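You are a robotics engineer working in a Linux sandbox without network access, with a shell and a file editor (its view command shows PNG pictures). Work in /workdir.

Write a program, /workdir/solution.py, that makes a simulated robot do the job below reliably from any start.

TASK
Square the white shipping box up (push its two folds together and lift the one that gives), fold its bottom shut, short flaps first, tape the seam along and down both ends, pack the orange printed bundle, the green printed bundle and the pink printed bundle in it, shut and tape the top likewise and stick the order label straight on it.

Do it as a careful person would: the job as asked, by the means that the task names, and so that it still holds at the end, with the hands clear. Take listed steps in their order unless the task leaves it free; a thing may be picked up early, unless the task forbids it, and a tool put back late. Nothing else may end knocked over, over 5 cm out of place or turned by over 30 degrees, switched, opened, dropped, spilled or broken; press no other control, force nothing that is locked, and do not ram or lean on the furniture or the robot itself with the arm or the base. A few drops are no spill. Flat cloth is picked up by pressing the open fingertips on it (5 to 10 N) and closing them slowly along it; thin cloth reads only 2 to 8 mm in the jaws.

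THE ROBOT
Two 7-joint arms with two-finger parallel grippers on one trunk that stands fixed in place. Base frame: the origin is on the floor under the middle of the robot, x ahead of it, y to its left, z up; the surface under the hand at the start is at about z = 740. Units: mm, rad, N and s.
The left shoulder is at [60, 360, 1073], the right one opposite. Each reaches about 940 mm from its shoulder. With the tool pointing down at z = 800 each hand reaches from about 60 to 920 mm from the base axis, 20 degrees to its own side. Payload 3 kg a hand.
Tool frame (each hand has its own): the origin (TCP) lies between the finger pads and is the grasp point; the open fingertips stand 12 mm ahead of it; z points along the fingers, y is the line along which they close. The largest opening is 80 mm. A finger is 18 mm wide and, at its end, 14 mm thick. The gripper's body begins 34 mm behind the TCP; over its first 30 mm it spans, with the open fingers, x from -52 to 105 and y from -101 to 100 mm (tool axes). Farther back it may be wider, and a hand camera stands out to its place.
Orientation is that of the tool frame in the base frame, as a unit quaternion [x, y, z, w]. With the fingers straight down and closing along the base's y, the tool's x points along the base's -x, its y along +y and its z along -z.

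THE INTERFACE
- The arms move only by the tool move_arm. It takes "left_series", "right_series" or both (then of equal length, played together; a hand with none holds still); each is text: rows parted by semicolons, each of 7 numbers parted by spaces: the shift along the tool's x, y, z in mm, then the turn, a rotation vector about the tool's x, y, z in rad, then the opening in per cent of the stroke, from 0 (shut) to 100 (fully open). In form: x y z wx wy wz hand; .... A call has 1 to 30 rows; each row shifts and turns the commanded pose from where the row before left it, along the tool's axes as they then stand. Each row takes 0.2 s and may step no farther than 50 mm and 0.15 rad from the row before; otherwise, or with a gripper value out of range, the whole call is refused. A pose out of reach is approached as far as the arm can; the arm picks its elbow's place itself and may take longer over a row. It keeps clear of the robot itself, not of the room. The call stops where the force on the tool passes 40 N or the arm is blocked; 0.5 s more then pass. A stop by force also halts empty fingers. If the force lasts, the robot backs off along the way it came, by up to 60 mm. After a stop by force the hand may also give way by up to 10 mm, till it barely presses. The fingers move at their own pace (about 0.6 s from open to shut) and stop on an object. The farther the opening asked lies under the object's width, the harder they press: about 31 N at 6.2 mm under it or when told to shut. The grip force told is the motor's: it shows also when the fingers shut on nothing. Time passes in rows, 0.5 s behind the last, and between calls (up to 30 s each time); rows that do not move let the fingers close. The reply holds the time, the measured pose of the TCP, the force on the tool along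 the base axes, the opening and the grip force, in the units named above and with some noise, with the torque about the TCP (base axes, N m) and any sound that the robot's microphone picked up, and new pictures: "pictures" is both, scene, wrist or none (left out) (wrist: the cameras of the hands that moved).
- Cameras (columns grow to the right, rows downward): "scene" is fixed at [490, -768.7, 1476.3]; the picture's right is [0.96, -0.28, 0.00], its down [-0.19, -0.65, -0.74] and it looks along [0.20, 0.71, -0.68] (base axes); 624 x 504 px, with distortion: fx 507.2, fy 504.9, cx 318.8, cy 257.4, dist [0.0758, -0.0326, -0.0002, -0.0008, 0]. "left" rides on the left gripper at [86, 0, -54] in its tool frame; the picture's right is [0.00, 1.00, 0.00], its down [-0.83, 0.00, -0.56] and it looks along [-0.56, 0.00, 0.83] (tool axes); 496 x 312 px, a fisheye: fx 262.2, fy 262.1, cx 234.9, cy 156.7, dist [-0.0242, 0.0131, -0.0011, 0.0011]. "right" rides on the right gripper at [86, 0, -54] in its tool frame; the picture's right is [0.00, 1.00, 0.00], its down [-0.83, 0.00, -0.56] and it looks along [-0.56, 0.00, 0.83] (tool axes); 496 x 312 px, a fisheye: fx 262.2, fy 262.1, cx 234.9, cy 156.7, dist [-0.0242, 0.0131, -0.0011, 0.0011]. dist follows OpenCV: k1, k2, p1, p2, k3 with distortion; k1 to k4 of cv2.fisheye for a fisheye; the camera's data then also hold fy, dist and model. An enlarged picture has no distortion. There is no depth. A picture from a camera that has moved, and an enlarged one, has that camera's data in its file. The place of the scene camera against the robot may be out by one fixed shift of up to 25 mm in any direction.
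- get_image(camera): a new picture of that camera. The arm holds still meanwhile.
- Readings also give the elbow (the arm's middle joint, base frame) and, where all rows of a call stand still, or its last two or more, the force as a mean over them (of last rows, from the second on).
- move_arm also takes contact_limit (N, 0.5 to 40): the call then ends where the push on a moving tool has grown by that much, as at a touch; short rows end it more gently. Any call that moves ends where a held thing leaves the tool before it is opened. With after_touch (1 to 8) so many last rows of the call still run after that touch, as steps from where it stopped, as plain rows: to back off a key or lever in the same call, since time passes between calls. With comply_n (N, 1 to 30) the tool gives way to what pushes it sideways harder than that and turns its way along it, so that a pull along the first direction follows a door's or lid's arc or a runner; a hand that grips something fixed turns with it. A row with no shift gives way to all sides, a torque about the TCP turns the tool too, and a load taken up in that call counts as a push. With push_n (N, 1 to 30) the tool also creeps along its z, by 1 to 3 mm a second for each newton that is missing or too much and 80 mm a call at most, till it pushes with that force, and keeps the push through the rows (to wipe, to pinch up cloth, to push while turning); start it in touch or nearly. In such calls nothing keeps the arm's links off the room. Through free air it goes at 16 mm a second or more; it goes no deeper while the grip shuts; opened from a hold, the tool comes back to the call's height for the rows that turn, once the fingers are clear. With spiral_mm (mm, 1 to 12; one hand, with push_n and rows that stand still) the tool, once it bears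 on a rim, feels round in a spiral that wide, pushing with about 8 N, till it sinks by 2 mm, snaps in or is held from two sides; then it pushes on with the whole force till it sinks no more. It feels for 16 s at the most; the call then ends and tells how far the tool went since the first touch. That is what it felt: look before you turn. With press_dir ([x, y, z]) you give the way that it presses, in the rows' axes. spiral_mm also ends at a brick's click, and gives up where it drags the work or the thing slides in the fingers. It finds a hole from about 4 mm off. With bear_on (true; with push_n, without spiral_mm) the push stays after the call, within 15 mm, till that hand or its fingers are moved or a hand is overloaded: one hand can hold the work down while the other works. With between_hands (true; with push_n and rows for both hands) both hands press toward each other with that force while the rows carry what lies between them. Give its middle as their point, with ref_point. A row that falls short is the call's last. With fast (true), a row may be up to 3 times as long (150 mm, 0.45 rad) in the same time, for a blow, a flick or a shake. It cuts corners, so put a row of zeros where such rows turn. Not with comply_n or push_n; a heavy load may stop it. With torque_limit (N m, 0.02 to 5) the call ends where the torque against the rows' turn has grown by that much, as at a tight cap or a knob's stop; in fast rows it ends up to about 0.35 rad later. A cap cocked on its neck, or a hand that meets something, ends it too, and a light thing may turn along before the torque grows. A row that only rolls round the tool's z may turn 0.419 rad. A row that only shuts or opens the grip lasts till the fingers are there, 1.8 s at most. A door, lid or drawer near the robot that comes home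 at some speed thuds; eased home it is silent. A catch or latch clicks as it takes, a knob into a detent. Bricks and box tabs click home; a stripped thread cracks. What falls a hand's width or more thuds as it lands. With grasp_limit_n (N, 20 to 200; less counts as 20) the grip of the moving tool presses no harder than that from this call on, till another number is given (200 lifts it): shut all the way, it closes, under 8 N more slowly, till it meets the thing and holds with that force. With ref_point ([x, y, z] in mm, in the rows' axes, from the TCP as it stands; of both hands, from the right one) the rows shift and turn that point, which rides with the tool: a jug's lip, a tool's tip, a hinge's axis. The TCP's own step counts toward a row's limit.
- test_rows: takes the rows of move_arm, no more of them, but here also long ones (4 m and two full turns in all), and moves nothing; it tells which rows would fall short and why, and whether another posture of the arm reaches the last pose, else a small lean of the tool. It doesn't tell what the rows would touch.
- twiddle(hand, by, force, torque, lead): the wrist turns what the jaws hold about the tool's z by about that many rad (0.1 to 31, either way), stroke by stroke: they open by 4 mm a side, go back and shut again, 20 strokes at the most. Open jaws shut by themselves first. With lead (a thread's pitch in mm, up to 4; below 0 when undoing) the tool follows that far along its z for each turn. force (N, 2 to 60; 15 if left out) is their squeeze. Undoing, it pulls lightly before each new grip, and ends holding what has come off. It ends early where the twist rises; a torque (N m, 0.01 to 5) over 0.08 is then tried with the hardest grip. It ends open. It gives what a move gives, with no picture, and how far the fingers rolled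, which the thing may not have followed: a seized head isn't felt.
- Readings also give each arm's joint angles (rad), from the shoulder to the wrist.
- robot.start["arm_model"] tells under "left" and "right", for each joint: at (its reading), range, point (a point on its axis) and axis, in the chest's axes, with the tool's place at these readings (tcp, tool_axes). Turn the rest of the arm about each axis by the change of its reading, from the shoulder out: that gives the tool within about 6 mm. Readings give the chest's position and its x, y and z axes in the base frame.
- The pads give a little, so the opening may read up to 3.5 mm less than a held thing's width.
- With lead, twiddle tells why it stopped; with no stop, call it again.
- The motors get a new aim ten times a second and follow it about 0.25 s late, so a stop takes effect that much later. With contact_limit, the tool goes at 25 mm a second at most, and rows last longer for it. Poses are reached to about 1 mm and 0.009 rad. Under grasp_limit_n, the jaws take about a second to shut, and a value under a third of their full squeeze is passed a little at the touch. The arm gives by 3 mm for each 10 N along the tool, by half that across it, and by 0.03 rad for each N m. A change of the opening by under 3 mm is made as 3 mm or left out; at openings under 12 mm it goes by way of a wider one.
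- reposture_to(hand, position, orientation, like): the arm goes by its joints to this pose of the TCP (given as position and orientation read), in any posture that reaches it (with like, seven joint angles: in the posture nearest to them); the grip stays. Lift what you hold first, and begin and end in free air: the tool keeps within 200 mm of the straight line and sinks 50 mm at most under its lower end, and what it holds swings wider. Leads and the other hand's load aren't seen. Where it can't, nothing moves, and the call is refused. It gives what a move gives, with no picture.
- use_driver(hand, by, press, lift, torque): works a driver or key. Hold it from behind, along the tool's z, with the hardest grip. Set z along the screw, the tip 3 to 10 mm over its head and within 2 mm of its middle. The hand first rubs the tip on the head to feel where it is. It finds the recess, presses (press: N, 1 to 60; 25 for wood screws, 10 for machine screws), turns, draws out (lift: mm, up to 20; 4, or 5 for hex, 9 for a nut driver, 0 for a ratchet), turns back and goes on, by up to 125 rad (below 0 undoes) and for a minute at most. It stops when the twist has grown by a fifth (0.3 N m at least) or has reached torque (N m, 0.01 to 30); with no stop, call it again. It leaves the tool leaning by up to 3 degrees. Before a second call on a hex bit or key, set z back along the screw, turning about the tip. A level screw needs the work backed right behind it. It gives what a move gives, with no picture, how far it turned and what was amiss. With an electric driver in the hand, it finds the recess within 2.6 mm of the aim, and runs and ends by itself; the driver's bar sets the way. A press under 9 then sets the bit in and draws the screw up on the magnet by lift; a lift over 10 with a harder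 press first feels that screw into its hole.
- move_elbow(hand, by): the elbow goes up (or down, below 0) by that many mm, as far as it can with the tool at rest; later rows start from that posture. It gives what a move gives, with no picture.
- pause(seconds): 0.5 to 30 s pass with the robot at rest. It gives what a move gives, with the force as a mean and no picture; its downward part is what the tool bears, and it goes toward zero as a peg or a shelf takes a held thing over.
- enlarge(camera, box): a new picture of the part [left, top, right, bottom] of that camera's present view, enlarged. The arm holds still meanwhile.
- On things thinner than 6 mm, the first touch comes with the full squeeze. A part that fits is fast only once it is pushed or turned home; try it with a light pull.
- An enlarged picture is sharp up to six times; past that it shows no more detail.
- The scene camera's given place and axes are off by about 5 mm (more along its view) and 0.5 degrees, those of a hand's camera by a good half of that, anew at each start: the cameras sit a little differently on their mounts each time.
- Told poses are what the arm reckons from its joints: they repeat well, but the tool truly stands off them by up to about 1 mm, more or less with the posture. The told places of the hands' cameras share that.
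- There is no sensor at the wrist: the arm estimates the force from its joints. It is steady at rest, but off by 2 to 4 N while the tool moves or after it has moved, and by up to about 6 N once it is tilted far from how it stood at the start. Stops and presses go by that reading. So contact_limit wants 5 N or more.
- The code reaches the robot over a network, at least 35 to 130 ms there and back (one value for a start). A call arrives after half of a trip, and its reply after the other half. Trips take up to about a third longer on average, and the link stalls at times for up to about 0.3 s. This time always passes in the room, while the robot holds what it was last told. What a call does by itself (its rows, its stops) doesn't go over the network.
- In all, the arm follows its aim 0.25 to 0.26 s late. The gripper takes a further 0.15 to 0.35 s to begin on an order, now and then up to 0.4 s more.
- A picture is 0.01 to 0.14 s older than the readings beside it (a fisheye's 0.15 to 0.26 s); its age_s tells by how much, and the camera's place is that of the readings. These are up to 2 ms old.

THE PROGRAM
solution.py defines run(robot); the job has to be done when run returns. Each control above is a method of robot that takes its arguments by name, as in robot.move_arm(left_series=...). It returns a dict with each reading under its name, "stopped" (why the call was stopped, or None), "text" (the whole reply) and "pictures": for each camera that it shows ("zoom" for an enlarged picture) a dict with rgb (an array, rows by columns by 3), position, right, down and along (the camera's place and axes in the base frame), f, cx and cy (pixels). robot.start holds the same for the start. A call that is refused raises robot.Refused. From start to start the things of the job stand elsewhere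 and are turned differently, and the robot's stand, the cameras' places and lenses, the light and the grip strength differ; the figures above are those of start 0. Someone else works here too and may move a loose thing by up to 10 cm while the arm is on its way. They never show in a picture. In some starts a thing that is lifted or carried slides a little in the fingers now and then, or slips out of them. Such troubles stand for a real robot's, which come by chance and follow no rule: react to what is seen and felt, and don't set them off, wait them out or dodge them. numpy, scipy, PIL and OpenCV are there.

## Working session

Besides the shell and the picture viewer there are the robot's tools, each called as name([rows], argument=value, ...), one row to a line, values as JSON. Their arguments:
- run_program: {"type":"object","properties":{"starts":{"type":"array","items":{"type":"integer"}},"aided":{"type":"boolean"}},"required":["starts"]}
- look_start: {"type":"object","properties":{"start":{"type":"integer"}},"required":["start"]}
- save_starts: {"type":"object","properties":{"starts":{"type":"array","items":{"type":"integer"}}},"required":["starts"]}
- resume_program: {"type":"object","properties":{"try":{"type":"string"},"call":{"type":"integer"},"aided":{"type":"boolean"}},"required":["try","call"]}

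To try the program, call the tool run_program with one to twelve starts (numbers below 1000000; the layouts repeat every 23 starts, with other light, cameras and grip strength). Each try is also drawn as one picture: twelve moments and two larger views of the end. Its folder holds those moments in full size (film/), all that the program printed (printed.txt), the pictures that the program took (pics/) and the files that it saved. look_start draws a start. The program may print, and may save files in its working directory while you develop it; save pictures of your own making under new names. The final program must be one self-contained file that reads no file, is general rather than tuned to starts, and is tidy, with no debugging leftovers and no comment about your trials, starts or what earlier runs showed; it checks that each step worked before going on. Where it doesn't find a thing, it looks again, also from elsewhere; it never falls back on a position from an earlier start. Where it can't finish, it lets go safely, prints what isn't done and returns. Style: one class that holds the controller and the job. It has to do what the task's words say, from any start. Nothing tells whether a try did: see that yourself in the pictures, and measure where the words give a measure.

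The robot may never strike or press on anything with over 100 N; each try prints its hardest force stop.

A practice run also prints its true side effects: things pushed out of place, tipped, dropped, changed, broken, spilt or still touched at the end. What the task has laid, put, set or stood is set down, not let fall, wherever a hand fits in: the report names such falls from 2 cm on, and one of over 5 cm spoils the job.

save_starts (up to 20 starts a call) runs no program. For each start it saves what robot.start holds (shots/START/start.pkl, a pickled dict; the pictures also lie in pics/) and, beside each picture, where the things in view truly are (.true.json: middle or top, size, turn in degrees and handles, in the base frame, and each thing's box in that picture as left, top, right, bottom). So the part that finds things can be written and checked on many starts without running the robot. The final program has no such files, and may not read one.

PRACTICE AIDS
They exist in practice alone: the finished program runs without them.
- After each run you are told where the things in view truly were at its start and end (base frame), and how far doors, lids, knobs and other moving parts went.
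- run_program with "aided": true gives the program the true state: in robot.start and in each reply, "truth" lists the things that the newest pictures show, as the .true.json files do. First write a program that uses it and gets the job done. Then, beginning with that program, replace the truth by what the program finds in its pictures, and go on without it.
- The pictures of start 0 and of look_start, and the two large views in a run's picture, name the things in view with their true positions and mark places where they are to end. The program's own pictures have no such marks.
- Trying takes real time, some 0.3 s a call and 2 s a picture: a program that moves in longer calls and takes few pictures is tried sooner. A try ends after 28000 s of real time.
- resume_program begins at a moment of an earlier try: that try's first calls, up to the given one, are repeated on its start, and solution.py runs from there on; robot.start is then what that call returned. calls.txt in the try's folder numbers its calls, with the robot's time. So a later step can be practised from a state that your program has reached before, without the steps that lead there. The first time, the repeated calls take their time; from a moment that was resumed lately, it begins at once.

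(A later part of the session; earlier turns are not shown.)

```bash
cd /workdir; sed -n '1,/^def run/p' runs/034_start0/solution.py; cat runs/032_start0/printed.txt | cut -c1-220 | head -60; cat runs/033_start0/printed.txt | cut -c1-200| head -40;  cat runs/034_start0/printed.txt | cut -c1-200| head -40; cat runs/038_start0/printed.txt | cut -c1-200| head -40
```

```text
import numpy as np, cv2, json, pickle
from scipy.spatial.transform import Rotation as Rot, Slerp
np.set_printoptions(precision=1, suppress=True, linewidth=200)

def unit(v):
    v = np.asarray(v, float)
    return v / np.linalg.norm(v)

def frame(z, y=None, x=None):
    z = unit(z)
    if y is not None:
        y = unit(np.asarray(y, float) - z * np.dot(y, z))
        return np.column_stack([np.cross(y, z), y, z])
    x = unit(np.asarray(x, float) - z * np.dot(x, z))
    return np.column_stack([x, np.cross(z, x), z])

def rot(axis, deg):
    return Rot.from_rotvec(unit(axis) * np.radians(deg)).as_matrix()

DOWN = frame([0, 0, -1], y=[0, 1, 0])

class Fail(Exception): pass

class Bot:
    def __init__(s, robot):
        s.r = robot
        s.last = robot.start
        s.grip = {h: 0. if robot.start[h + '_gripper_force'] > 1 else float(np.clip(robot.start[h + '_width'] / 0.8, 0, 100)) for h in ('left', 'right')}
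        s.cmd = {h: (s.pos(h), s.ori(h)) for h in ('left', 'right')}
        s.n = 0
    def pos(s, h): return np.array(s.last[h + '_position'], float)
    def ori(s, h): return Rot.from_quat(s.last[h + '_orientation']).as_matrix()
    def force(s, h): return np.array(s.last[h + '_contact_force'], float)
    def take(s, rep):
        s.last = {**s.last, **rep}
        return rep
    def sync(s, *hands):
        for h in hands or ('left', 'right'): s.cmd[h] = (s.pos(h), s.ori(h))
    def show(s, tag=''):
        o = [tag, 't=%.0f' % s.last['time'], str(s.last.get('stopped') or '')[:62]]
        for h in ('left', 'right'):
            o.append('%s%s f%s w%.0f e%.0f' % (h[0].upper(), np.round(s.pos(h)).astype(int), s.force(h), s.last[h + '_width'], np.linalg.norm(s.pos(h) - s.cmd[h][0])))
        print(' '.join(' '.join(o).split()))
    def move(s, left=None, right=None, step=45., turn=0.14, hold=0, test=False, soft=False, **kw):
        ways = {h: w for h, w in (('left', left), ('right', right)) if w is not None}
        ways = {h: [w] if isinstance(w, tuple) else list(w) for h, w in ways.items()}
        n = max(len(w) for w in ways.values())
        cur = {h: s.cmd[h] for h in ways}
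        poses = {h: [] for h in ways}
        for i in range(n):
            seg = {}
            for h, w in ways.items():
                p, R, g = (tuple(w[min(i, len(w) - 1)]) + (None, None))[:3]
                p = cur[h][0] if p is None else np.asarray(p, float)
                R = cur[h][1] if R is None else R
                if g is not None: s.grip[h] = g
                seg[h] = (p, R, Rot.from_matrix(cur[h][1].T @ R).as_rotvec())
            k = max(1, *[int(np.ceil(max(np.linalg.norm(seg[h][0] - cur[h][0]) / step, np.linalg.norm(seg[h][2]) / turn))) for h in ways])
            for h in ways:
                for j in range(1, k + 1):
                    poses[h].append((cur[h][0] + (seg[h][0] - cur[h][0]) * j / k, cur[h][1] @ Rot.from_rotvec(seg[h][2] * j / k).as_matrix(), s.grip[h]))
                cur[h] = seg[h][:2]
        for h in ways: poses[h] += [poses[h][-1]] * hold
        total = len(next(iter(poses.values())))
        for a in range(0, total, 30):
            args = {}
            for h in ways:
                p0, R0 = s.cmd[h]
                rows = []
                for p, R, g in poses[h][a:a + 30]:
                    d = R0.T @ (p - p0); w = Rot.from_matrix(R0.T @ R).as_rotvec()
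                    rows.append('%.3f %.3f %.3f %.6f %.6f %.6f %.1f' % (*d, *w, g))
                    p0, R0 = p, R
                s.cmd[h] = (p0, R0)
                args[h + '_series'] = '; '.join(rows)
            if test: print('   test:', s.r.test_rows(**args)['text'][:500])
            rep = s.take(s.r.move_arm(**args, **kw))
            short = [t for t in rep['text'].split('\n') if 'out of reach' in t or 'fall' in t]
            for k in rep:
                if 'sound' in k or 'heard' in k: print('   sound:', k, rep[k])
            if rep['stopped'] or short:
                s.sync(*ways)
                if not ('contact_limit' in kw and not short and 'changed' in rep['stopped']) and not soft:
                    s.show('FAIL'); raise Fail(str(rep['stopped']) + ' '.join(short))
                break
        return rep
    def repost(s, h, p, R, like=None):
        kw = {} if like is None else dict(like=list(map(float, like)))
        rep = s.take(s.r.reposture_to(hand=h, position=list(map(float, p)), orientation=list(map(float, Rot.from_matrix(R).as_quat())), **kw))
        s.sync(h)
        return rep
    def pic(s, cam, name=None, box=None):
        rep = s.r.get_image(camera=cam) if box is None else s.r.enlarge(camera=cam, box=box)
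        p = rep['pictures'][cam if box is None else 'zoom']
        if name:
            cv2.imwrite(name + '.png', p['rgb'][:, :, ::-1]); pickle.dump(p, open(name + '.pkl', 'wb'))
        s.rep = rep
        return p
    def look(s, h, target, dist, along, right=(0, 1, 0)):
        along = unit(along); right = unit(np.asarray(right, float) - along * np.dot(right, along)); down = np.cross(along, right)
        C = np.column_stack([right, down, along]); Ct = np.column_stack([[0, 1, 0], unit([-0.826, 0, -0.563]), unit([-0.563, 0, 0.826])])
        R = C @ Ct.T
        return np.asarray(target, float) - along * dist - R @ np.array([86., 0, -54]), R

def project(c, P):
    P = np.atleast_2d(np.asarray(P, float)) - c['position']
    x, y, z = P @ c['right'], P @ c['down'], P @ c['along']
    m = c.get('model'); k = c.get('dist')
    if m == 'fisheye':
        r = np.hypot(x, y) + 1e-12; t = np.arctan2(r, z)
        d = t * (1 + k[0] * t**2 + k[1] * t**4 + k[2] * t**6 + k[3] * t**8) / r
        u, v = x * d, y * d
    else:
        u, v = x / z, y / z
        if m:
            r2 = u * u + v * v; g = 1 + k[0] * r2 + k[1] * r2**2 + k[4] * r2**3
            u, v = u * g + 2 * k[2] * u * v + k[3] * (r2 + 2 * u * u), v * g + k[2] * (r2 + 2 * v * v) + 2 * k[3] * u * v
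    return np.column_stack([c['f'] * u + c['cx'], c.get('fy', c['f']) * v + c['cy']])

def zoom(b, h, name, P, half):
    c = b.r.start['pictures']['scene'] if h == 'scene' and 'scene' in b.r.start.get('pictures', {}) else b.pic(h)
    u, v = project(c, P)[0]
    H, W = c['rgb'].shape[:2]
    return b.pic(h, name, [int(max(0, u - half)), int(max(0, v - half)), int(min(W, u + half)), int(min(H, v + half))])

def brief(truth):
    o = []
    for t in truth:
        n = t['name']
        if n == 'white shipping box': o.insert(0, 'BOX%s y%.0f t%.0f' % ([int(v) for v in t['centre']], t['yaw'], t['tilt']))
        elif 'now' in t: o.append(''.join(w[0] for w in n.split()[3:]).replace('bw', 'Bw') + '=%.0f' % t['now'])
    return ' '.join(sorted(o))

def snap(b, tag, cam='scene'):
    b.n += 1
    b.pic(cam, 's%02d_%s' % (b.n, tag))
    b.show(tag)
    if 'truth' in b.rep: print('     ', brief(b.rep['truth']))

def rays(c, uv):
    uv = np.atleast_2d(np.asarray(uv, float))
    K = np.array([[c['f'], 0, c['cx']], [0, c.get('fy', c['f']), c['cy']], [0, 0, 1]])
    m = c.get('model')
    if m == 'fisheye': n = cv2.fisheye.undistortPoints(uv[:, None], K, np.asarray(c['dist'], float))[:, 0]
    else: n = cv2.undistortPoints(uv[:, None], K, np.asarray(c['dist'], float) if m else None)[:, 0]
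    d = n[:, :1] * c['right'] + n[:, 1:] * c['down'] + c['along']
    return d / np.linalg.norm(d, axis=1, keepdims=True)

def on_plane(c, uv, z):
    d = rays(c, uv)
    return c['position'] + d * ((z - c['position'][2]) / d[:, 2:])

def triangulate(obs):
    A = np.zeros((3, 3)); v = np.zeros(3)
    for c, uv in obs:
        d = rays(c, uv)[0]; M = np.eye(3) - np.outer(d, d); A += M; v += M @ c['position']
    return np.linalg.solve(A, v)

def ortho(c, origin, ex, ey, nx, ny):
    g = np.asarray(origin, float) + np.arange(nx)[None, :, None] * np.asarray(ex, float) + np.arange(ny)[:, None, None] * np.asarray(ey, float)
    uv = project(c, g.reshape(-1, 3)).reshape(ny, nx, 2).astype(np.float32)
    return cv2.remap(c['rgb'], uv[..., 0], uv[..., 1], cv2.INTER_LINEAR)

def gun_truth(b, cam='scene'):
    for t in b.rep['truth']:
        if t['name'] == 'red tape gun': print('   gun', t['centre'], t['yaw'], t['tilt'], t['handles'], 'in tool', b.ori('right').T @ (np.array(t['handles'][0]) - b.pos('right')), b.ori('right').T @ (np.array(t['centre']) - b.pos('right')))
        elif 'tape' in t['name']: print('   ', t)

def part(b, name):
    for cam in ('scene', 'left', 'right'):
        if cam != 'scene' or not hasattr(b, 'rep'): b.pic(cam)
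        for t in b.rep['truth']:
            if t['name'] == ('white shipping box ' + name).strip(): return t

class Arm:
    def __init__(s, start, h):
        m = start['arm_model'][h]
        s.h = h; s.q0 = np.array(m['at']); s.lo, s.hi = np.array(m['range']).T
        s.pt = np.array(m['point']) + [0, 0, 1073.1]; s.ax = np.array([unit(a) for a in m['axis']])
        s.tcp = np.array(m['tcp']) + [0, 0, 1073.1]; s.R0 = Rot.from_matrix(np.array(m['tool_axes']).T).as_matrix()
        s.K = np.array([[[0, -a[2], a[1]], [a[2], 0, -a[0]], [-a[1], a[0], 0]] for a in s.ax]); s.K2 = s.K @ s.K
    def fk(s, q):
        """q: (n,7) -> p (n,3), R (n,3,3), joint points (n,7,3), axes (n,7,3)"""
        d = np.atleast_2d(q) - s.q0; n = len(d)
        R = np.tile(np.eye(3), (n, 1, 1)); t = np.zeros((n, 3)); P = []; A = []
        for i in range(7):
            P.append(R @ s.pt[i] + t); A.append(R @ s.ax[i])
            E = np.eye(3) + np.sin(d[:, i])[:, None, None] * s.K[i] + (1 - np.cos(d[:, i]))[:, None, None] * s.K2[i]
            R = R @ E; t = P[-1] - R @ s.pt[i]
        return R @ s.tcp + t, R @ s.R0, np.stack(P, 1), np.stack(A, 1)
    def margin(s, q): return np.minimum(q - s.lo, s.hi - q).min(-1)
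    def ik(s, p, R, q, iters=40, center=0.):
        q = np.atleast_2d(q).astype(float).copy()
        for it in range(iters):
            fp, fR, P, A = s.fk(q)
            e = np.hstack([(p - fp) / 400, Rot.from_matrix(R @ fR.transpose(0, 2, 1)).as_rotvec()])
            J = np.concatenate([np.cross(A, fp[:, None] - P) / 400, A], 2).transpose(0, 2, 1)
            Ji = J.transpose(0, 2, 1) @ np.linalg.inv(J @ J.transpose(0, 2, 1) + 1e-3 * np.eye(6))
            dq = (Ji @ e[..., None])[..., 0]
            if center and it < iters - 4:
                g = center * (np.exp(-(q - s.lo) / 0.25) - np.exp(-(s.hi - q) / 0.25))
                dq += g - (Ji @ (J @ g[..., None]))[..., 0]
            dq *= np.minimum(1, 0.4 / (np.abs(dq).max(1, keepdims=True) + 1e-9))
            q = np.clip(q + dq, s.lo, s.hi)
        fp, fR, P, A = s.fk(q)
        err = np.linalg.norm(p - fp, axis=1) + 200 * np.linalg.norm(Rot.from_matrix(R @ fR.transpose(0, 2, 1)).as_rotvec(), axis=1)
        return q, err
    def follow(s, path, n=150, seed=0, q=None):
        """postures that carry the tool along the path: list of (margin, qs), best first"""
        rng = np.random.default_rng(seed)
        q = rng.uniform(s.lo, s.hi, (n, 7)) if q is None else np.atleast_2d(q)
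        q, err = s.ik(path[0][0], path[0][1], q, 50, 0.3)
        q = q[err < 2]; qs = [q]; ok = np.ones(len(q), bool)
        if not len(q): return []
        for w in path[1:]:
            q2, err = s.ik(w[0], w[1], q, 10, 0.1)
            ok &= (err < 2) & (np.abs(q2 - q).max(1) < 0.8); q = q2; qs.append(q)
        qs = np.stack(qs, 1)[ok]
        out = []
        for Q in sorted(qs, key=lambda Q: -s.margin(Q).min()):
            if all(np.abs(Q[0] - o[1][0]).max() > 1.0 for o in out): out.append((s.margin(Q).min(), Q))
        return out
    def report(s, path, **k):
        res = s.follow(path, **k)
        if not res: print('   none')
        for m, Q in res[:5]:
            P = s.fk(Q)[2]
            print('   m=%.2f q0=%s q1=%s elbow=%s minz(elbow,wrist)=%.0f %.0f' % (m, np.array2string(Q[0], precision=2), np.array2string(Q[-1], precision=2), P[0, 3].round(), P[:, 3, 2].min(), P[:, 5, 2].min()))
        return res

def arms(b):
    if not hasattr(b, 'arm'):
        st = b.r.start if 'arm_model' in b.r.start else pickle.load(open('/workdir/shots/0/start.pkl', 'rb'))
        b.arm = {h: Arm(st, h) for h in ('left', 'right')}
    return b.arm

def enter(b, h, path, like=None):
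    A = arms(b)[h]
    q = np.array(b.last[h + '_joint angles'])
    if like is None:
        res = A.follow(path)
        sg = 1 if h == 'left' else -1
        def score(r):
            P = A.fk(r[1])[2]
            return min(r[0], 0.45) - 0.05 * np.abs(r[1][0] - q).sum() + min(0, (sg * P[:, 3, 1]).min() - 200) / 500 + min(0, P[:, 3, 2].min() - 1100) / 500
        like = max(res, key=score)[1][0]
    rep = b.repost(h, path[0][0], path[0][1], like)
    print('   enter', h, np.array2string(np.array(rep[h + '_joint angles']), precision=2), rep['stopped'] or '')

Z = np.array([0, 0, 1.])
def axes(g):
    g = np.radians(g); return np.array([np.cos(g), -np.sin(g), 0]), np.array([np.sin(g), np.cos(g), 0])
def boxpose(b):
    t = {t['name'].replace('white shipping box', '').strip(): t for t in b.rep['truth']}
    return t

class Gun:
    def __init__(s, c, g):
        s.c = np.array(c, float); s.u, s.n = axes(g); s.roller = np.array([-200, -33, 0.])
    def at(s, a, w, lam, off=0):
        R = rot(np.cross(Z, -s.u), lam) @ frame(s.n, x=Z)
        return (s.c + a * s.u + w * Z + off * s.n - R @ s.roller, R, 0)
    def show(s, b, tag):
        p = b.pos('right') + b.ori('right') @ s.roller - s.c; f = b.force('right')
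        print(tag, 'roller u%.1f n%.1f w%.1f' % (p @ s.u, p @ s.n, p[2]), 'F u%.1f n%.1f z%.1f' % (f @ s.u, f @ s.n, f[2]), 'L', b.force('left'), b.last.get('stopped') or '', b.last.get('sound') or '')

def run(robot):
   gun [743.0, -329.0, 999.0] 0.0 0 [[649.0, -347.0, 999.0]] in tool [35.7 -0.4  1. ] [-58.4  17.    1. ]
   gun [758.0, -283.0, 1128.0] 0.0 1 [[664.0, -301.0, 1129.0]] in tool [36.   0.2  0.7] [-58.  18.   2.]
   gun [747.0, -338.0, 1128.0] -55.0 1 [[679.0, -271.0, 1130.0]] in tool [36.6  0.3  0.4] [-57.4  17.    2. ]
   gun [696.0, -360.0, 1128.0] -110.0 1 [[712.0, -266.0, 1130.0]] in tool [36.2 -0.   0.5] [-57.7  17.    2.3]
   gun [763.0, -274.0, 1118.0] -110.0 47 [[768.0, -207.0, 1186.0]] in tool [35.6 -0.6  0.4] [-58.3  17.5   2.8]
   gun [778.0, -234.0, 1103.0] 68.0 92 [[760.0, -231.0, 1197.0]] in tool [36.  -0.5  0.2] [-58.   17.3   4.1]
[[-0.   0.9  0.3]
 [ 0.  -0.3  0.9]
 [ 1.   0.  -0. ]] [[ 0.   0.9  0.3]
 [ 0.  -0.3  0.9]
 [ 1.   0.   0. ]]
[0.255, 0.801, -0.312, 1.354, 1.967, 1.358, 1.012]
start t=347 L[554 -54 929] f[-0.6 2.1 10.1] w48 e0 R[ 851 -162 1061] f[-3.5 -0.4 -7.3] w22 e2
      BOX[626, -166, 866] y-20 t90 Bw=91 bbf=90 fbf=90 ftf=1 lbf=95 ltf=0 lw=89 rtf=0 rw=89
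   gun [868.0, -165.0, 1003.0] 71.0 92 [[851.0, -162.0, 1096.0]] in tool [35.4  0.2  0.7] [-57.6  17.3   3.4]
in155 roller u156.6 n0.3 w-54.5 F u-2.5 n-1.7 z-7.8 L [-0.6  2.3 10.2]  
in152 roller u152.4 n0.2 w-54.5 F u-2.6 n-1.6 z-7.8 L [-0.7  2.4 10.3]  
in149 roller u151.3 n0.9 w-54.2 F u-1.2 n-1.8 z-7.7 L [-0.7  2.2 10.2]  
in146 roller u150.7 n0.8 w-54.6 F u0.7 n-1.9 z-7.8 L [-0.8  2.3 10.3]  
wall t=354 L[554 -54 929] f[-0.8 2.3 10.3] w48 e0 R[ 824 -152 1060] f[ 0. -2. -7.8] w22 e2
      BOX[626, -166, 866] y-20 t90 Bw=91 bbf=90 fbf=90 ftf=1 lbf=95 ltf=0 lw=89 rtf=0 rw=89
up roller u150.3 n0.6 w-4.0 F u1.2 n-1.4 z-7.7 L [-0.7  2.1 10. ]  
up t=357 L[554 -54 929] f[-0.7 2.1 10. ] w48 e0 R[ 824 -152 1110] f[ 0.7 -1.7 -7.7] w22 e2
      BOX[626, -166, 866] y-20 t90 Bw=91 bbf=90 fbf=90 ftf=1 lbf=95 ltf=0 lw=89 rbf=94 rw=89
corner roller u138.9 n0.1 w10.6 F u-0.9 n-2.1 z-8.3 L [-1.   2.2 10.4]  
corner t=359 L[554 -54 929] f[-1. 2.2 10.4] w48 e0 R[ 816 -150 1124] f[-1.6 -1.7 -8.3] w22 e1
      BOX[626, -166, 866] y-20 t90 Bw=91 bbf=90 fbf=90 ftf=1 lbf=95 ltf=0 lw=89 rbf=94 rw=89
   sound: heard rip
top100 roller u100.2 n0.7 w11.2 F u-1.6 n-2.5 z-1.8 L [-0.2  1.7 10. ]  
   sound: heard rip
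top50 roller u50.8 n0.4 w11.3 F u-0.3 n-2.1 z-1.4 L [0.  1.5 9.8]  
   sound: heard rip
top0 roller u1.0 n0.6 w11.1 F u-0.6 n-2.8 z-2.1 L [-0.2  1.7  9.9]  
top t=365 L[554 -54 928] f[-0.2 1.7 9.9] w48 e0 R[ 687 -101 1125] f[-1.5 -2.4 -2.1] w22 e2
      BOX[626, -166, 866] y-20 t90 Bw=91 bbf=90 fbf=90 ftf=1 lbf=95 ltf=0 lw=89 rbf=94 rtf=0 rw=89
   gun [704.0, -105.0, 1067.0] 74.0 92 [[687.0, -102.0, 1160.0]] in tool [35.2  0.4 -0.5] [-57.8  17.5   2.5]
 0.236, -0.26, 2.026, 1.957, 1.216, 0.836]
right_elbow: [206.9, -318.9, 1362.0]
right joints allow a turn about the tool's z of: [1.222, -4.363]
chest position: [-0.4, -0.0, 1073.1]
chest axes: [[1.0, 0.0, 0.0003], [0.0, 1.0, 0.0], [-0.0003, 0.0, 1.0]]
heard: rip
stops so far: 2, the hardest at 49 N
rel t=368 L[585 147 983] f[ 0.5 2.1 -2.6] w48 e6 R[ 687 -101 1125] f[-3.3 -1.4 -5.9] w22 e2
      BOX[625, -165, 866] y-20 t90 Bw=91 bbf=90 fbf=90 lbf=95 ltf=0 lw=89 rbf=94 rtf=0 rw=89
hold t=374 L[731 -56 929] f[-8.9 3.4 23.9] w32 e7 R[ 686 -102 1125] f[-2.3 -0.5 -5.9] w22 e2
      BOX[625, -165, 866] y-20 t90 Bw=91 bbf=90 fbf=90 ftf=1 lbf=94 lw=89 rbf=94 rtf=0 rw=89
   sound: heard rip, rip
top-40 roller u-38.5 n1.3 w11.3 F u-1.2 n-2.0 z-1.1 L [-8.5  3.1 23.8]  
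   sound: heard rip, rip
top-80 roller u-77.9 n0.7 w11.4 F u-1.5 n-2.0 z-2.7 L [-8.3  3.3 23.8]  
   sound: heard rip, rip
top-120 roller u-117.3 n1.5 w11.4 F u-1.3 n-1.7 z-5.0 L [-8.3  2.9 24. ]  
top-138 roller u-137.3 n1.3 w11.2 F u-2.8 n-1.2 z-5.0 L [-7.8  2.9 23.7]  
edge t=386 L[731 -56 929] f[-7.8 2.9 23.7] w32 e7 R[ 402 3 1079] f[-3.1 -0.2 -5. ] w22 e2
      BOX[625, -165, 866] y-20 t90 Bw=91 bbf=90 fbf=90 ftf=1 lbf=94 lw=89 rbf=94 rtf=0 rw=89
corner roller u-145.3 n0.7 w4.9 F u-6.8 n-3.1 z-1.6 L [-6.8  2.3 23.5]  
corner roller u-145.3 n1.9 w4.7 F u-12.7 n-2.5 z6.4 L [-5.8  2.2 22.9]  
down-20 roller u-148.5 n9.3 w-7.7 F u-24.9 n-2.0 z17.0 L [ 5.9 -3.1 20.5]  
down-40 roller u-150.0 n9.2 w-27.7 F u-29.7 n-2.8 z15.0 L [ 9.8 -3.6 19.5]  
down-58 roller u-150.2 n9.3 w-46.8 F u-30.7 n-2.1 z13.5 L [10.9 -3.9 19.2]  
down t=394 L[736 -54 929] f[10.9 -3.9 19.2] w31 e9 R[ 374 17 1004] f[-29.6 8.5 13.5] w28 e13
      BOX[638, -168, 866] y-18 t90 Bw=90 bbf=90 fbf=90 ftf=0 lbf=94 lw=90 rbf=94 rtf=0 rw=90
[0.667, -0.093, 0.021, 2.786, 2.546, 1.21, -0.747]
corner roller u-151.8 n1.3 w-13.5 F u-2.0 n-1.6 z-8.5 L [-7.4  2.6 23.8]  
in roller u-151.4 n1.0 w-14.3 F u-3.6 n-1.6 z-8.6 L [-7.3  2.6 23.6]  
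in roller u-150.9 n1.3 w-15.1 F u-5.2 n-1.8 z-8.7 L [-6.9  2.4 23.6]  
   sound: heard rip
in roller u-150.4 n1.2 w-15.0 F u-6.2 n-1.9 z-8.7 L [-6.7  2.1 23.5]  
   sound: heard rip
down-25 roller u-150.0 n1.7 w-28.2 F u-5.0 n-1.9 z-8.5 L [-6.5  2.  23.6]  
   sound: heard rip
down-40 roller u-149.5 n1.1 w-42.7 F u-5.0 n-1.2 z-8.2 L [-6.4  1.9 23.4]  
down-58 roller u-149.7 n2.2 w-61.3 F u-5.8 n-1.9 z-8.3 L [-6.5  1.9 23.9]  
down t=398 L[731 -56 928] f[-6.5 1.9 23.9] w32 e0 R[381 11 998] f[-6.1 0.2 -8.3] w22 e2
      BOX[625, -165, 866] y-20 t90 Bw=91 bbf=90 fbf=90 ftf=1 lbf=94 lw=89 rbf=94 rtf=0 rw=89
lean45 roller u-149.1 n1.6 w-61.0 F u-3.6 n-1.2 z-9.2 L [-6.3  2.1 23.7]  
   sound: heard snap
lean40 roller u-150.7 n1.2 w-60.7 F u-5.3 n-1.9 z-8.2 L [-4.8  1.  23.5]  
lean35 roller u-154.8 n2.3 w-59.6 F u-10.0 n-1.6 z-4.2 L [-4.2  0.8 23.3]  
lean30 roller u-157.7 n3.3 w-57.9 F u-10.7 n-1.1 z-1.6 L [-3.9  0.8 23.4]  
lean25 roller u-159.6 n3.7 w-56.8 F u-12.6 n-1.5 z1.6 L [-3.4  0.5 23.2]  
lean20 roller u-161.6 n4.7 w-54.3 F u-13.2 n-1.2 z3.8 L [-3.2  0.5 23.1]  
off roller u-198.7 n1.3 w-59.2 F u-1.6 n-2.7 z-8.9 L [-4.6  1.2 23.9]  
off roller u159.4 n0.5 w-59.4 F u-2.9 n-1.1 z-7.6 L [-0.6  2.2 10.2]  
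in 0 142 roller u148.9 n0.3 w-59.4 F u2.3 n-2.2 z-7.5 L [-0.9  2.4 10.3]  
    w 22.0
   sound: heard rip
up roller u147.7 n-0.2 w-26.5 F u1.3 n-2.1 z-9.0 L [-1.9  2.7 10.9]  
end t=353 L[554 -54 929] f[-1.9 2.7 10.9] w48 e1 R[ 820 -151 1088] f[ 0.5 -2.4 -9. ] w22 e2
      BOX[626, -166, 867] y-20 t90 Bw=91 bbf=90 fbf=90 ftf=1 lbf=95 ltf=0 lw=89 rbf=94 rw=89
   gun [839.0, -155.0, 1030.0] 19.0 92 [[819.0, -150.0, 1123.0]] in tool [35.1 -0.6  0.3] [-58.3  17.9   2.4]
```

```bash
cd /workdir; for r in 031 039 040 041 ; do echo "=========== $r"; sed -n '/^def job/,$p' runs/${r}_start0/solution.py;  done; cut -c1-190 runs/039_start0/printed.txt | head -30
```

```text
=========== 031
def job(b, robot):
    b.grip['left'] = 60
    G = Gun([654.5, -90, 913.7], 20)
    b.move(right=([640, -346, 1120],))
    p, R, _ = G.at(185, 5, 0)
    b.move(right=[([720, -280, 1130], R, 0), G.at(185, 5, 0), G.at(175, -55, 0)]); print(b.last['right_joint angles']); snap(b, 'start'); gun_truth(b)
    for a in (155, 152, 149, 146): b.move(right=G.at(a, -55, 0), step=3, hold=2); G.show(b, 'in%d' % a)
    snap(b, 'wall')
    b.move(right=G.at(146, -5, 0), step=5, hold=1); G.show(b, 'up'); snap(b, 'up')
    b.move(right=[G.at(138.5 + (8 + 2 * t / 90) * np.cos(np.radians(t)), -3 + (8 + 5 * t / 90) * np.sin(np.radians(t)), 0) for t in (15, 30, 45, 60, 75, 90)], step=3, hold=1); G.show(b, 'corner'); snap(b, 'corner')
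    for a in (100, 50, 0):
        b.move(right=G.at(a, 10, 0), step=8, hold=1); G.show(b, 'top%d' % a)
    snap(b, 'top'); gun_truth(b)
    zoom(b, 'scene', 'z1', G.c + 80 * G.u, 70)
    print(b.last['text'][-300:])
=========== 039
def job(b, robot):
    c, g = (654.5, -84), 19; u, n = axes(g)
    def P(sg, z, half, s): return squeeze([*c, z], sg * n, half, n, -180 * (1 - s), -15 + 45 * s)
    def both(seq, **k): b.move(left=[P(1, *q) for q in seq], right=[P(-1, *q) for q in seq], **k)
    b.move(left=([550, 300, 1150],), right=([600, -346, 1150], DOWN))
    b.repost('left', *P(1, 1130, 230, 0)[:2], [0.09, 0.6, -0.06, 1.4, 1.25, 1.7, -2.04]); b.repost('right', *P(-1, 1130, 230, 0)[:2], [0.14, 0, -0.3, 2.3, 1.45, 1.3, -2.26]); snap(b, 'in')
    both([(970, 150, 0), (845, 110, 0)], step=30); snap(b, 'near')
    both([(845, 83.4 - 6, 0)], step=4, hold=2); snap(b, 'sq')
    both([(925, 77.4, 0)], step=10); both([(925, 77.4, s) for s in np.linspace(0, .5, 17)], hold=1); snap(b, 'half')
    both([(925, 77.4, s) for s in np.linspace(.5, 1, 17)], hold=1); snap(b, 'over')
    both([(815, 77.4, 1)], step=10, hold=1); both([(808, 77.4, 1)], step=3, hold=2); snap(b, 'down')
    both([(808, 100, 1)], step=4); both([(950, 200, 1)]); snap(b, 'free')
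=========== 040
def job(b, robot):
    u, n = axes(19); c = np.array([652, -82.7, 832.5])
    def tip(sg, v, w, t):
        R = rot(np.cross(Z, sg * n), t) @ frame(-Z, x=sg * n)
        return (c + sg * (81.7 + v) * n + w * Z - 12 * R[:, 2], R, 0)
    def both(seq, **k): b.move(left=[tip(1, *q) for q in seq], right=[tip(-1, *q) for q in seq], **k)
    b.move(left=(b.pos('left') + [0, 50, 180],), right=(b.pos('right') + [0, -20, 180],))
    for h, sg in (('left', 1), ('right', -1)):
        enter(b, h, [tip(sg, 100, 280, 15), tip(sg, -20, 120, 15), tip(sg, -20, 60, 15), tip(sg, 30, -30, 0)])
    both([(-22, 120, 15), (-22, 58, 15)]); snap(b, 'near')
    both([(-5, 58, 12), (15, 52, 8), (30, 38, 4), (38, 18, 0), (38, 0, 0), (36, -5, 0)], step=6, hold=1); snap(b, 'a')
    both([(38, 70, 0)], step=10); snap(b, 'rest')
    both([(36, 0, 0), (32, -18, 0)], step=6, hold=1); snap(b, 'b')
    both([(36, 0, 0), (38, 70, 0)], step=10); snap(b, 'rest')
    both([(36, 0, 0), (32, -18, 0), (27, -32, 0)], step=6, hold=1); snap(b, 'c')
    both([(36, 0, 0), (38, 70, 0)], step=10); snap(b, 'rest')
    b.take(robot.pause(seconds=30)); snap(b, 'rest30')
=========== 041
def job(b, robot):
    u, n = axes(19); c = np.array([649.5, -82.7, 748])
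    b.move(left=[([680, 200, 1000],)], right=[([600, -330, 1050],)])
    D = 65; GR = 9
    for (x, y, yaw), off, roll in (((728, 265, 1), 40, 8), ((734, 340, -1), -40, -8), ((692, 502, -33), 0, 0)):
        e = np.array([np.cos(np.radians(yaw)), np.sin(np.radians(yaw)), 0]); R = frame(-Z, x=e)
        P = np.array([x, y, 768 - GR + 12]) - D * e
        b.move(left=[(P + 120 * Z, R, 70), (P + 25 * Z,)]); b.move(left=(P,), step=8); b.move(left=(None, None, 0), hold=4); b.show('grip')
        b.move(left=(P + 30 * Z,), step=8); b.move(left=(P + 220 * Z,), step=25)
        def at(zt, pitch):
            Q = rot(u, roll) @ rot(n, pitch) @ frame(-Z, x=u)
            ctr = np.array([D, 0, 12 - GR + 14.])
            tipc = Q @ (np.array([0, 0, 12.]) - ctr)
            return (c + (-tipc @ u * 0 + tipc @ u) * u + off * n + (zt - 748) * Z - Q @ [0, 0, 12], Q, 0)
        b.move(left=[at(980, 7), at(830, 7)], step=25); snap(b, 'over')
        b.move(left=[at(775, 7)], step=4, contact_limit=5); snap(b, 'low'); print('    tips', (b.pos('left') + 12 * b.ori('left')[:, 2])[2], [(t['name'][:5], t['centre'], t['tilt']) for t in b.rep['truth'] if 'bundle' in t['name']])
        b.move(left=(None, None, 60), hold=3); b.move(left=(b.pos('left') + 190 * Z,), step=25); snap(b, 'out')
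        b.pic('left', 'l%d' % off)
        print('    ', [(t['name'][:5], round((t['centre'] - c) @ u), round((t['centre'] - c) @ n), t['centre'][2], t['yaw'], t['tilt']) for t in b.rep['truth'] if 'bundle' in t['name']])
in t=488 L[ 734 147 1124] f[-3.1 1.4 -4.1] w32 e1 R[ 575 -315 1124] f[-1.8 0.6 -2.8] w56 e0
      BOX[628, -161, 866] y-19 t90 Bw=91 bbf=90 btf=2 fbf=90 ftf=-0 lbf=94 lw=89 rbf=94 rw=89
near t=491 L[694 35 840] f[-3.6 2.2 -3.3] w60 e2 R[ 613 -201 840] f[-1.7 -1.3 -4.1] w60 e1
      BOX[628, -161, 866] y-19 t90 Bw=91 bbf=90 btf=2 fbf=90 ftf=-0 lbf=94 ltf=0 lw=89 rbf=94 rw=89
sq t=494 L[686 10 840] f[ 0.4 11.3 -1.3] w60 e7 R[ 624 -176 839] f[ -6.1 -11.3 -1.6] w60 e5
      BOX[629, -161, 866] y-19 t90 Bw=91 bbf=90 btf=2 fbf=90 ftf=-0 lbf=94 ltf=0 lw=89 rbf=94 rw=89
half t=500 L[693 7 924] f[-1.3 13.7 -4.5] w60 e8 R[ 631 -177 924] f[ -6.9 -12.4 -6.7] w60 e5
      BOX[666, -173, 922] y162 t90 Bw=91 bbf=90 btf=2 fbf=90 ftf=-0 lbf=93 ltf=0 lw=89 rtf=0 rw=89
over t=504 L[687 11 924] f[ 0.9 11.2 -3.7] w60 e8 R[ 624 -176 922] f[ -5.1 -11. -3.5] w60 e5
      BOX[627, -159, 884] y161 t90 Bw=91 bbf=90 btf=2 fbf=90 ftf=-0 lbf=92 ltf=0 lw=89 rtf=0 rw=89
down t=509 L[687 11 808] f[ 1.6 10.5 0.6] w60 e8 R[ 624 -176 807] f[ -5.4 -12.9 1.5] w60 e5
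      BOX[628, -160, 787] y161 t90 Bw=91 bbf=90 btf=2 fbf=90 ftf=-0 lbf=91 ltf=0 lw=89 rtf=0 rw=89
free t=512 L[723 120 948] f[-2.6 2.4 -2.9] w60 e2 R[ 584 -287 947] f[-1.6 -0.8 -2.9] w60 e1
      BOX[627, -160, 787] y161 t90 Bw=91 bbf=90 btf=1 fbf=90 ftf=-0 lbf=91 ltf=0 lw=89 rtf=0 rw=89
```

```bash
cd /workdir; for r in 042 043 046 047 ; do echo "=========== $r"; sed -n '/^def job/,$p' runs/${r}_start0/solution.py;  done
```

```text
=========== 042
def job(b, robot):
    u, n = axes(19); c = np.array([647, -81.5, 830.])
    def f(sg, v, w, t=0):
        R = rot(np.cross(Z, sg * u), t if sg > 0 else 5) @ frame(-Z, x=-sg * n)
        inner = np.sign(R[:, 1] @ (-sg * u))
        return (c + sg * (135 - v) * u + w * Z - R @ [0, 40 * inner, 12], R, 100)
    def both(f, seq, **k): b.move(left=[f(-1, *q) for q in seq], right=[f(1, *q) for q in seq], **k)
    both(f, [(-26, 130, -10), (-26, 50, -10)]); snap(b, 'near')
    both(f, [(8, 45, -5), (20, 25, 0), (22, 0), (21, -21)], step=6, hold=1); snap(b, 'fold')
    b.take(robot.pause(seconds=30)); b.take(robot.pause(seconds=30))
    both(f, [(22, 0), (20, 60, -5), (20, 130, -10)], step=10); snap(b, 'short')
    c[2] = 832.5
    def g(sg, psi, t, gap=0, r=66):
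        R = rot(np.cross(Z, sg * n), t) @ frame(-Z, x=sg * n); a = np.radians(psi)
        e = np.cos(a) * Z - np.sin(a) * sg * n; m = np.sin(a) * Z + np.cos(a) * sg * n
        if psi < -t: T = 80 * e + (80 - r) * R[:, 2] + (1.7 + gap) * R[:, 0]
        else: T = r * e + (1.7 + gap) * m
        return (c + sg * 81.7 * n + T + 9 * R[:, 0] * (1 if psi < 45 else (1 if psi < 90 - t else 1)) - 12 * R[:, 2], R, 0)
    def go(s, **k): b.move(left=[g(1, *q) for q in s], right=[g(-1, *q) for q in s], **k)
    b.move(left=(g(1, -79, 25, 20)[0] + 130 * Z,) + g(1, -79, 25)[1:], right=(g(-1, -79, 25, 20)[0] + 130 * Z,) + g(-1, -79, 25)[1:])
    go([(-79, 25, 15)], step=20); go([(-79, 25, -1)], step=4, hold=1); snap(b, 'touch')
    for seg in ([-75, -70, -65], [-60, -55, -50, -45], [-40, -35, -30, -25, -20], [-15, -10, -5, 0]):
        go([(a, 25 if a < -20 else 15 - a / 2, -1.5) for a in seg], step=6, hold=1); snap(b, 'p%d' % seg[-1])
    for seg in ([5, 10, 15, 20], [25, 30, 35, 40, 45], [50, 55, 60, 65, 70], [75, 80, 85, 90, 93]):
        go([(a, 15 + a / 9, -1.5 - a / 45, 64 - max(0, a - 45) * 0.33) for a in seg], step=6, hold=1); snap(b, 'p%d' % seg[-1])
    b.take(robot.pause(seconds=30))
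    go([(a, 22, 0, 48) for a in (80, 70, 60, 50, 30)] + [(10, 15, 0, 130)], step=10); snap(b, 'lrel')
=========== 043
def job(b, robot):
    b.pic('scene'); T = {t['name'].replace('white shipping box', '').strip(): t for t in b.rep['truth']}
    print([(k, t['centre']) for k, t in T.items() if 'bundle' in k])
    yaw = 180 - T['']['yaw']; u, n = axes(yaw); c = np.array([*T['']['centre'][:2], 832.5]) + 81.7 * n; print(c, yaw)
    def g(sg, psi, t, gap=0, r=66):
        R = rot(np.cross(Z, sg * n), t) @ frame(-Z, x=sg * n); a = np.radians(psi)
        e = np.cos(a) * Z - np.sin(a) * sg * n; m = np.sin(a) * Z + np.cos(a) * sg * n
        if psi < -t: T = 80 * e + (80 - r) * R[:, 2] + (1.7 + gap) * R[:, 0]
        else: T = r * e + (1.7 + gap) * m
        return (c + sg * 81.7 * n + T + 9 * R[:, 0] - 12 * R[:, 2], R, 0)
    def L(s, **k): b.move(left=[g(1, *q) for q in s], **k)
    def Rr(s, **k): b.move(right=[g(-1, *q) for q in s], **k)
    RA = frame(-Z, x=-n); A = lambda z: (np.array([*c[:2], z + 12]) - 25 * n, RA, 0)
    b.move(left=(g(1, -79, 25, 20)[0] + 130 * Z,) + g(1, -79, 25)[1:], right=A(940))
    b.move(right=A(830)); b.move(right=A(772), step=5, hold=2); snap(b, 'clamp')
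    L([(-79, 25, 15)], step=20); L([(-79, 25, -1)], step=4)
    L([(a, 25, -1) for a in range(-70, 1, 10)], step=6, hold=1); snap(b, 'p0')
    L([(a, 25 + a / 2, -1, 62) for a in range(10, 41, 10)], step=6, hold=1); snap(b, 'p40')
    b.move(right=[A(900), (A(960)[0] - 100 * n,)], step=15); snap(b, 'unclamp')
    L([(a, 45 - (a - 40) * 0.3, -2, 62 - (a - 40) * 0.4) for a in range(50, 91, 10)] + [(90, 30, -9, 42)], step=6, hold=1); snap(b, 'p90')
    b.move(right=(g(-1, -79, 25, 20)[0] + 100 * Z,) + g(-1, -79, 25)[1:]); Rr([(-79, 25, 15)], step=20); Rr([(-79, 25, -1)], step=4)
    Rr([(a, 25, -1) for a in range(-70, 1, 10)], step=6, hold=1); snap(b, 'q0')
    Rr([(a, 25, -1, 62) for a in range(10, 41, 10)], step=6, hold=1); snap(b, 'q40')
    Rr([(a, 25, -2, 62 - (a - 40) * 0.3) for a in range(50, 91, 10)] + [(90, 25, -6, 47)], step=6, hold=1); snap(b, 'q90')
    b.take(robot.pause(seconds=30))
    s = [(a, 25, 0, 48) for a in (80, 70, 60, 50, 30)] + [(10, 25, 0, 130)]
    b.move(left=[g(1, *q) for q in s], right=[g(-1, *q) for q in s], step=10); snap(b, 'lrel')
=========== 046
def job(b, robot):
    X = np.array([1., 0, 0]); bar = np.array([737, -465, 815.])
    u, n = axes(19); c = np.array([654.5, -84, 913.7]) + 40 * n
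    def Rp(th, d=X): return frame(np.cos(np.radians(th)) * d - np.sin(np.radians(th)) * Z, x=np.cross(Z, d))
    b.move(left=([550, 300, 1150],))
    R = Rp(32); P = bar - 18 * R[:, 2] + 2 * Z
    b.move(right=[([600, -465, 950], DOWN), ([620, -465, 950], Rp(90)), (P - 80 * R[:, 2] + 20 * Z, R, 50), (P - 30 * R[:, 2],)]); print(b.last['right_joint angles'])
    b.move(right=(P,), step=4, hold=1); lab(b, 'a', bar, 40)
    b.move(right=(P, R, 0), hold=5); lab(b, 'b', bar, 40)
    b.move(right=(P + [-5, 0, 20],), step=3); b.move(right=(P + [0, 0, 120],), step=5, hold=1); lab(b, 'c', bar + [20, 0, 70], 90)
    b.move(right=(P + [-50, 0, 250], Rp(45)), step=15, hold=3); lab(b, 'd', bar + [0, 0, 220], 90)
    def at(s, h, th): return (c + s * u + h * Z, Rp(th, u))
    b.move(right=at(-15, 130, 45), step=15, hold=3); lab(b, 'e', c + 60 * Z, 70); print(b.last['right_joint angles'])
=========== 047
def job(b, robot):
    u, n = axes(19); c = np.array([657, -84, 913.7]) + 40 * n
    def Rp(th, d): return frame(np.cos(np.radians(th)) * d - np.sin(np.radians(th)) * Z, x=np.cross(Z, d))
    def at(s, h, th, g=None): return (c + s * u + h * Z, Rp(th, u), g)
    b.move(right=at(-7, 95, 45), step=15); b.move(right=at(-7, 86, 45), step=3, hold=2); lab(b, 'a', c + 40 * Z, 55)
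    def arc(ph, L, th): return at(57 - L * np.cos(np.radians(ph)), L * np.sin(np.radians(ph)), th)
    b.move(right=[arc(45, 106, 46), arc(35, 106, 50)], step=4, hold=2); lab(b, 'b', c + 30 * Z, 55)
    b.move(right=[arc(25, 105, 56), arc(15, 104, 66)], step=4, hold=2); lab(b, 'c', c + 20 * Z, 55)
    b.move(right=[at(-42, 17, 80)], step=3, hold=2); lab(b, 'd', c + 20 * Z, 55)
    b.move(right=[at(-42, 18, 85, 25)], hold=4); lab(b, 'e', c + 20 * Z, 55)
    b.move(right=[at(-55, 22, 85, 25), at(-75, 30, 85)], step=3, hold=2); lab(b, 'f', c + 20 * Z, 55)
    b.move(right=[at(-90, 100, 85, 25)], step=8, hold=2); lab(b, 'g', c + 20 * Z, 55); print(b.last['right_joint angles'])
```

View /workdir/start0/pics/000_scene.png

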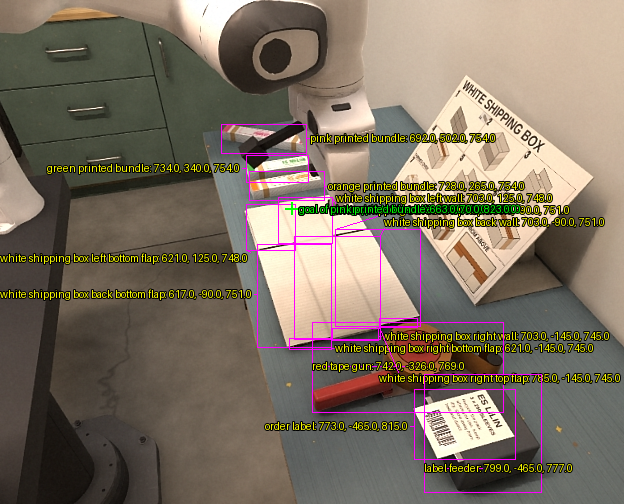

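```bash
cd /workdir; ls runs/049_start0 runs/047_start0; cat runs/049_start0/printed.txt | cut -c1-220; cat dev/mont.py; cut -c1-250 runs/047_start0/printed.txt | head -30
```

```text
runs/047_start0:
a.pkl
a.png
b.pkl
b.png
c.pkl
c.png
calls.txt
d.pkl
d.png
e.pkl
e.png
f.pkl
f.png
film
film.png
g.pkl
g.png
pics
printed.txt
solution.py

runs/049_start0:
at_lay.pkl
at_open.pkl
at_square.pkl
at_survey.pkl
at_tip.pkl
calls.txt
film
film.png
pics
printed.txt
s04_open130.png
s05_down.png
s06_free.png
s08_near.png
s09_squeezed.png
s10_up.png
s12_pinched.png
s13_sheared.png
s14_back.png
s15_failed.png
solution.py
v01_survey.pkl
v02_flat.pkl
v03_flat.pkl
v07_sleeve.pkl
v11_upturned.pkl
== survey call 0 {}
== lay call 6 {'left': (0.81, 'j4', 3), 'right': (0.81, 'j4', 3)}
   flat [703. -10. -90.]
   flat [608. -10. -90.]
== open call 16 {'left': (0.85, 'j2', 11), 'right': (0.88, 'j2', 11)}
open130 #22 t=35 L[606 87 961] f[-1.9 2.9 -3.3] w0 R[ 606 -139 907] f[ 0.9 -1.1 -2. ] w0
      BOX[607, -9, 849] y-91 t53 Bw=49 bbf=0 btf=0 ftf=0 lbf=0 ltf=0 lw=131 rbf=0 rtf=-0 rw=131
down #26 t=73 L[606 181 757] f[-0.4 1.1 -0.1] w0 R[ 607 -198 884] f[1.5 0.1 0.6] w0
      BOX[609, 29, 742] y-91 t0 Bw=116 btf=0 fbf=0 ftf=0 lbf=0 ltf=0 lw=64 rbf=-0 rtf=-0 rw=64
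free #29 t=77 L[606 205 956] f[-0.5 -0.4 -1.5] w0 R[ 607 -241 1038] f[-0.2 0. -0.5] w0
      BOX[609, 29, 742] y-91 t0 Bw=116 bbf=0 btf=0 fbf=0 lbf=0 ltf=0 lw=64 rbf=-0 rtf=-0 rw=64
== tip call 30 {'left': (0.89, 'j4', 29), 'right': (0.87, 'j4', 17)}
   sleeve [609.4  -7.4 -91.   63.5]
near #38 t=90 L[617 180 865] f[-5.8 2.9 27.2] w60 R[ 609 -207 853] f[-2.8 -2.6 -3.1] w60
      Bw=116 bbf=0 btf=0 fbf=0 ftf=0 lbf=0 ltf=0 lw=64 rbf=-0 rtf=-0 rw=64
squeezed #40 t=93 L[616 143 855] f[-4.1 25.8 4.2] w59 R[ 611 -164 855] f[ -4.5 -18.3 2.9] w60
      Bw=90 bbf=0 btf=0 fbf=0 ftf=0 lbf=0 ltf=0 lw=90 rbf=-0 rtf=-0 rw=90
up #42 t=98 L[691 145 866] f[-2.8 18.6 -4. ] w60 R[ 688 -162 866] f[ -2.1 -17.1 -3.3] w60
      BOX[575, -7, 868] y-91 t90 Bw=90 bbf=0 btf=0 lbf=0 ltf=0 lw=90 rbf=-0 rtf=-0 rw=90
== square call 48 {'left': (0.72, 'j4', 35), 'right': (0.68, 'j4', 37)}
   upturned [659.   -8.3 -91.   89.1] BOX[577, -6, 866] y-91 t90 Bw=91 bbf=0 fbf=0 ftf=1 lbf=0 ltf=0 lw=89 rbf=-0 rtf=-0 rw=89
pinched #54 t=120 L[743 81 973] f[-0.3 0.3 1.4] w3 R[577 -96 974] f[ 1.6 -0.6 1.1] w3
      BOX[578, -6, 866] y-91 t90 Bw=91 bbf=0 btf=0 fbf=0 lbf=0 ltf=0 lw=89 rbf=-0 rtf=-0 rw=89
sheared #57 t=124 L[723 136 983] f[-0.3 -1.3 -1.1] w3 R[ 597 -152 984] f[ 0.5 2.3 -0.7] w3
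      BOX[599, -62, 876] y-91 t90 Bw=47 bbf=-0 btf=0 fbf=-0 lbf=0 ltf=0 lw=133 rbf=-0 rtf=-0 rw=133
back #60 t=159 L[742 82 982] f[ 0.5 2. -0.9] w3 R[577 -97 983] f[-0.7 -0.9 -0.3] w3
      BOX[578, -8, 876] y-91 t90 Bw=90 bbf=-0 btf=0 fbf=0 lbf=0 ltf=0 lw=90 rbf=-0 rtf=-0 rw=90
  !! call 65 None ['right hand out of reach, approached as far as the arm can: row 2 (row 2: joint 2, 7 at its end (1 is at the shoulder); short by 4.0 mm and 0.087 rad)']
FAILED a pose is out of reach [('square', 323), ('look_at_upturned', 475), ('hover', 201), ('both', 174), ('move', 161)]
failed #65 t=165 L[ 736 88 1075] f[-0.3 -0.3 -1.1] w48 R[ 580 -103 1074] f[-0.1 -0.1 -0.6] w48
      BOX[578, -8, 866] y-91 t90 Bw=90 bbf=0 fbf=0 ftf=1 lbf=0 ltf=0 lw=90 rbf=-0 rtf=-0 rw=90
[[0.262, 0.614, 0.18, 1.182, -0.108, 1.356, -1.15], [-0.531, 1.726, 2.145, 1.82, -1.583, 2.161, -3.646]]
import sys, cv2, numpy as np
# usage: mont.py out cols height files...
out, cols, H = sys.argv[1], int(sys.argv[2]), int(sys.argv[3])
ims = []
for f in sys.argv[4:]:
    flip = f.endswith('@'); f = f.rstrip('@')
    im = cv2.imread(f)
    if flip: im = im[::-1, ::-1].copy()
    im = cv2.resize(im, (int(im.shape[1] * H / im.shape[0]), H), interpolation=cv2.INTER_AREA if H < im.shape[0] else cv2.INTER_CUBIC)
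    cv2.putText(im, f.split('/')[-1][:-4], (3, 13), 0, 0.45, (0, 255, 255), 1)
    ims.append(im)
rows = [np.hstack(ims[i:i + cols]) for i in range(0, len(ims), cols)]
W = max(r.shape[1] for r in rows)
cv2.imwrite(out, np.vstack([np.pad(r, ((0, 0), (0, W - r.shape[1]), (0, 0))) for r in rows]))
a t=516 L[ 550 300 1150] f[-2.9 3.7 -4.9] w32 e0 R[ 664 -44 1000] f[ 0.4 -1.3 -1.9] w0 e0
     26 39 958.0 -109.0 54 [913.0, 1003.0] [76.0, 114.0, 0.0]
b t=520 L[ 550 300 1150] f[-2.2 3.4 -5. ] w32 e0 R[642 -36 974] f[ 1. -0.3 -2. ] w0 e0
     13 39 946.0 -109.0 34 [913.0, 978.0] [76.0, 114.0, 0.0]
c t=523 L[ 550 300 1150] f[-2.1 3.2 -5. ] w32 e0 R[630 -33 944] f[ 4.2 -0.9 4.4] w0 e4
     2 39 931.0 -109.0 0 [913.0, 949.0] [76.0, 114.0, 0.0]
d t=524 L[ 550 300 1150] f[-1.7 3.7 -5.1] w32 e0 R[635 -34 946] f[ 8.8 -3.1 26.6] w1 e16
     4 40 932.0 -109.0 0 [913.0, 951.0] [76.0, 114.0, 0.0]
e t=526 L[ 550 300 1150] f[-1.2 4.2 -4.9] w32 e0 R[630 -32 933] f[0.3 0.3 1.5] w20 e1
     1 40 925.0 -109.0 0 [913.0, 937.0] [76.0, 114.0, 0.0]
f t=530 L[ 550 300 1150] f[-1.3 4.4 -5. ] w32 e0 R[600 -22 943] f[ 1.1 -1.1 -0.6] w20 e1
     -7 39 914.0 -109.0 0 [913.0, 915.0] [76.0, 114.0, 0.0]
g t=533 L[ 550 300 1150] f[-0.7 4.2 -5.1] w32 e0 R[ 585 -17 1013] f[ 0.6 -0.8 -0.4] w20 e1
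     -7 39 914.0 -109.0 0 [913.0, 915.0] [76.0, 114.0, 0.0]
[1.724, 0.838, -1.401, 1.831, 0.838, 1.194, 1.983]
```

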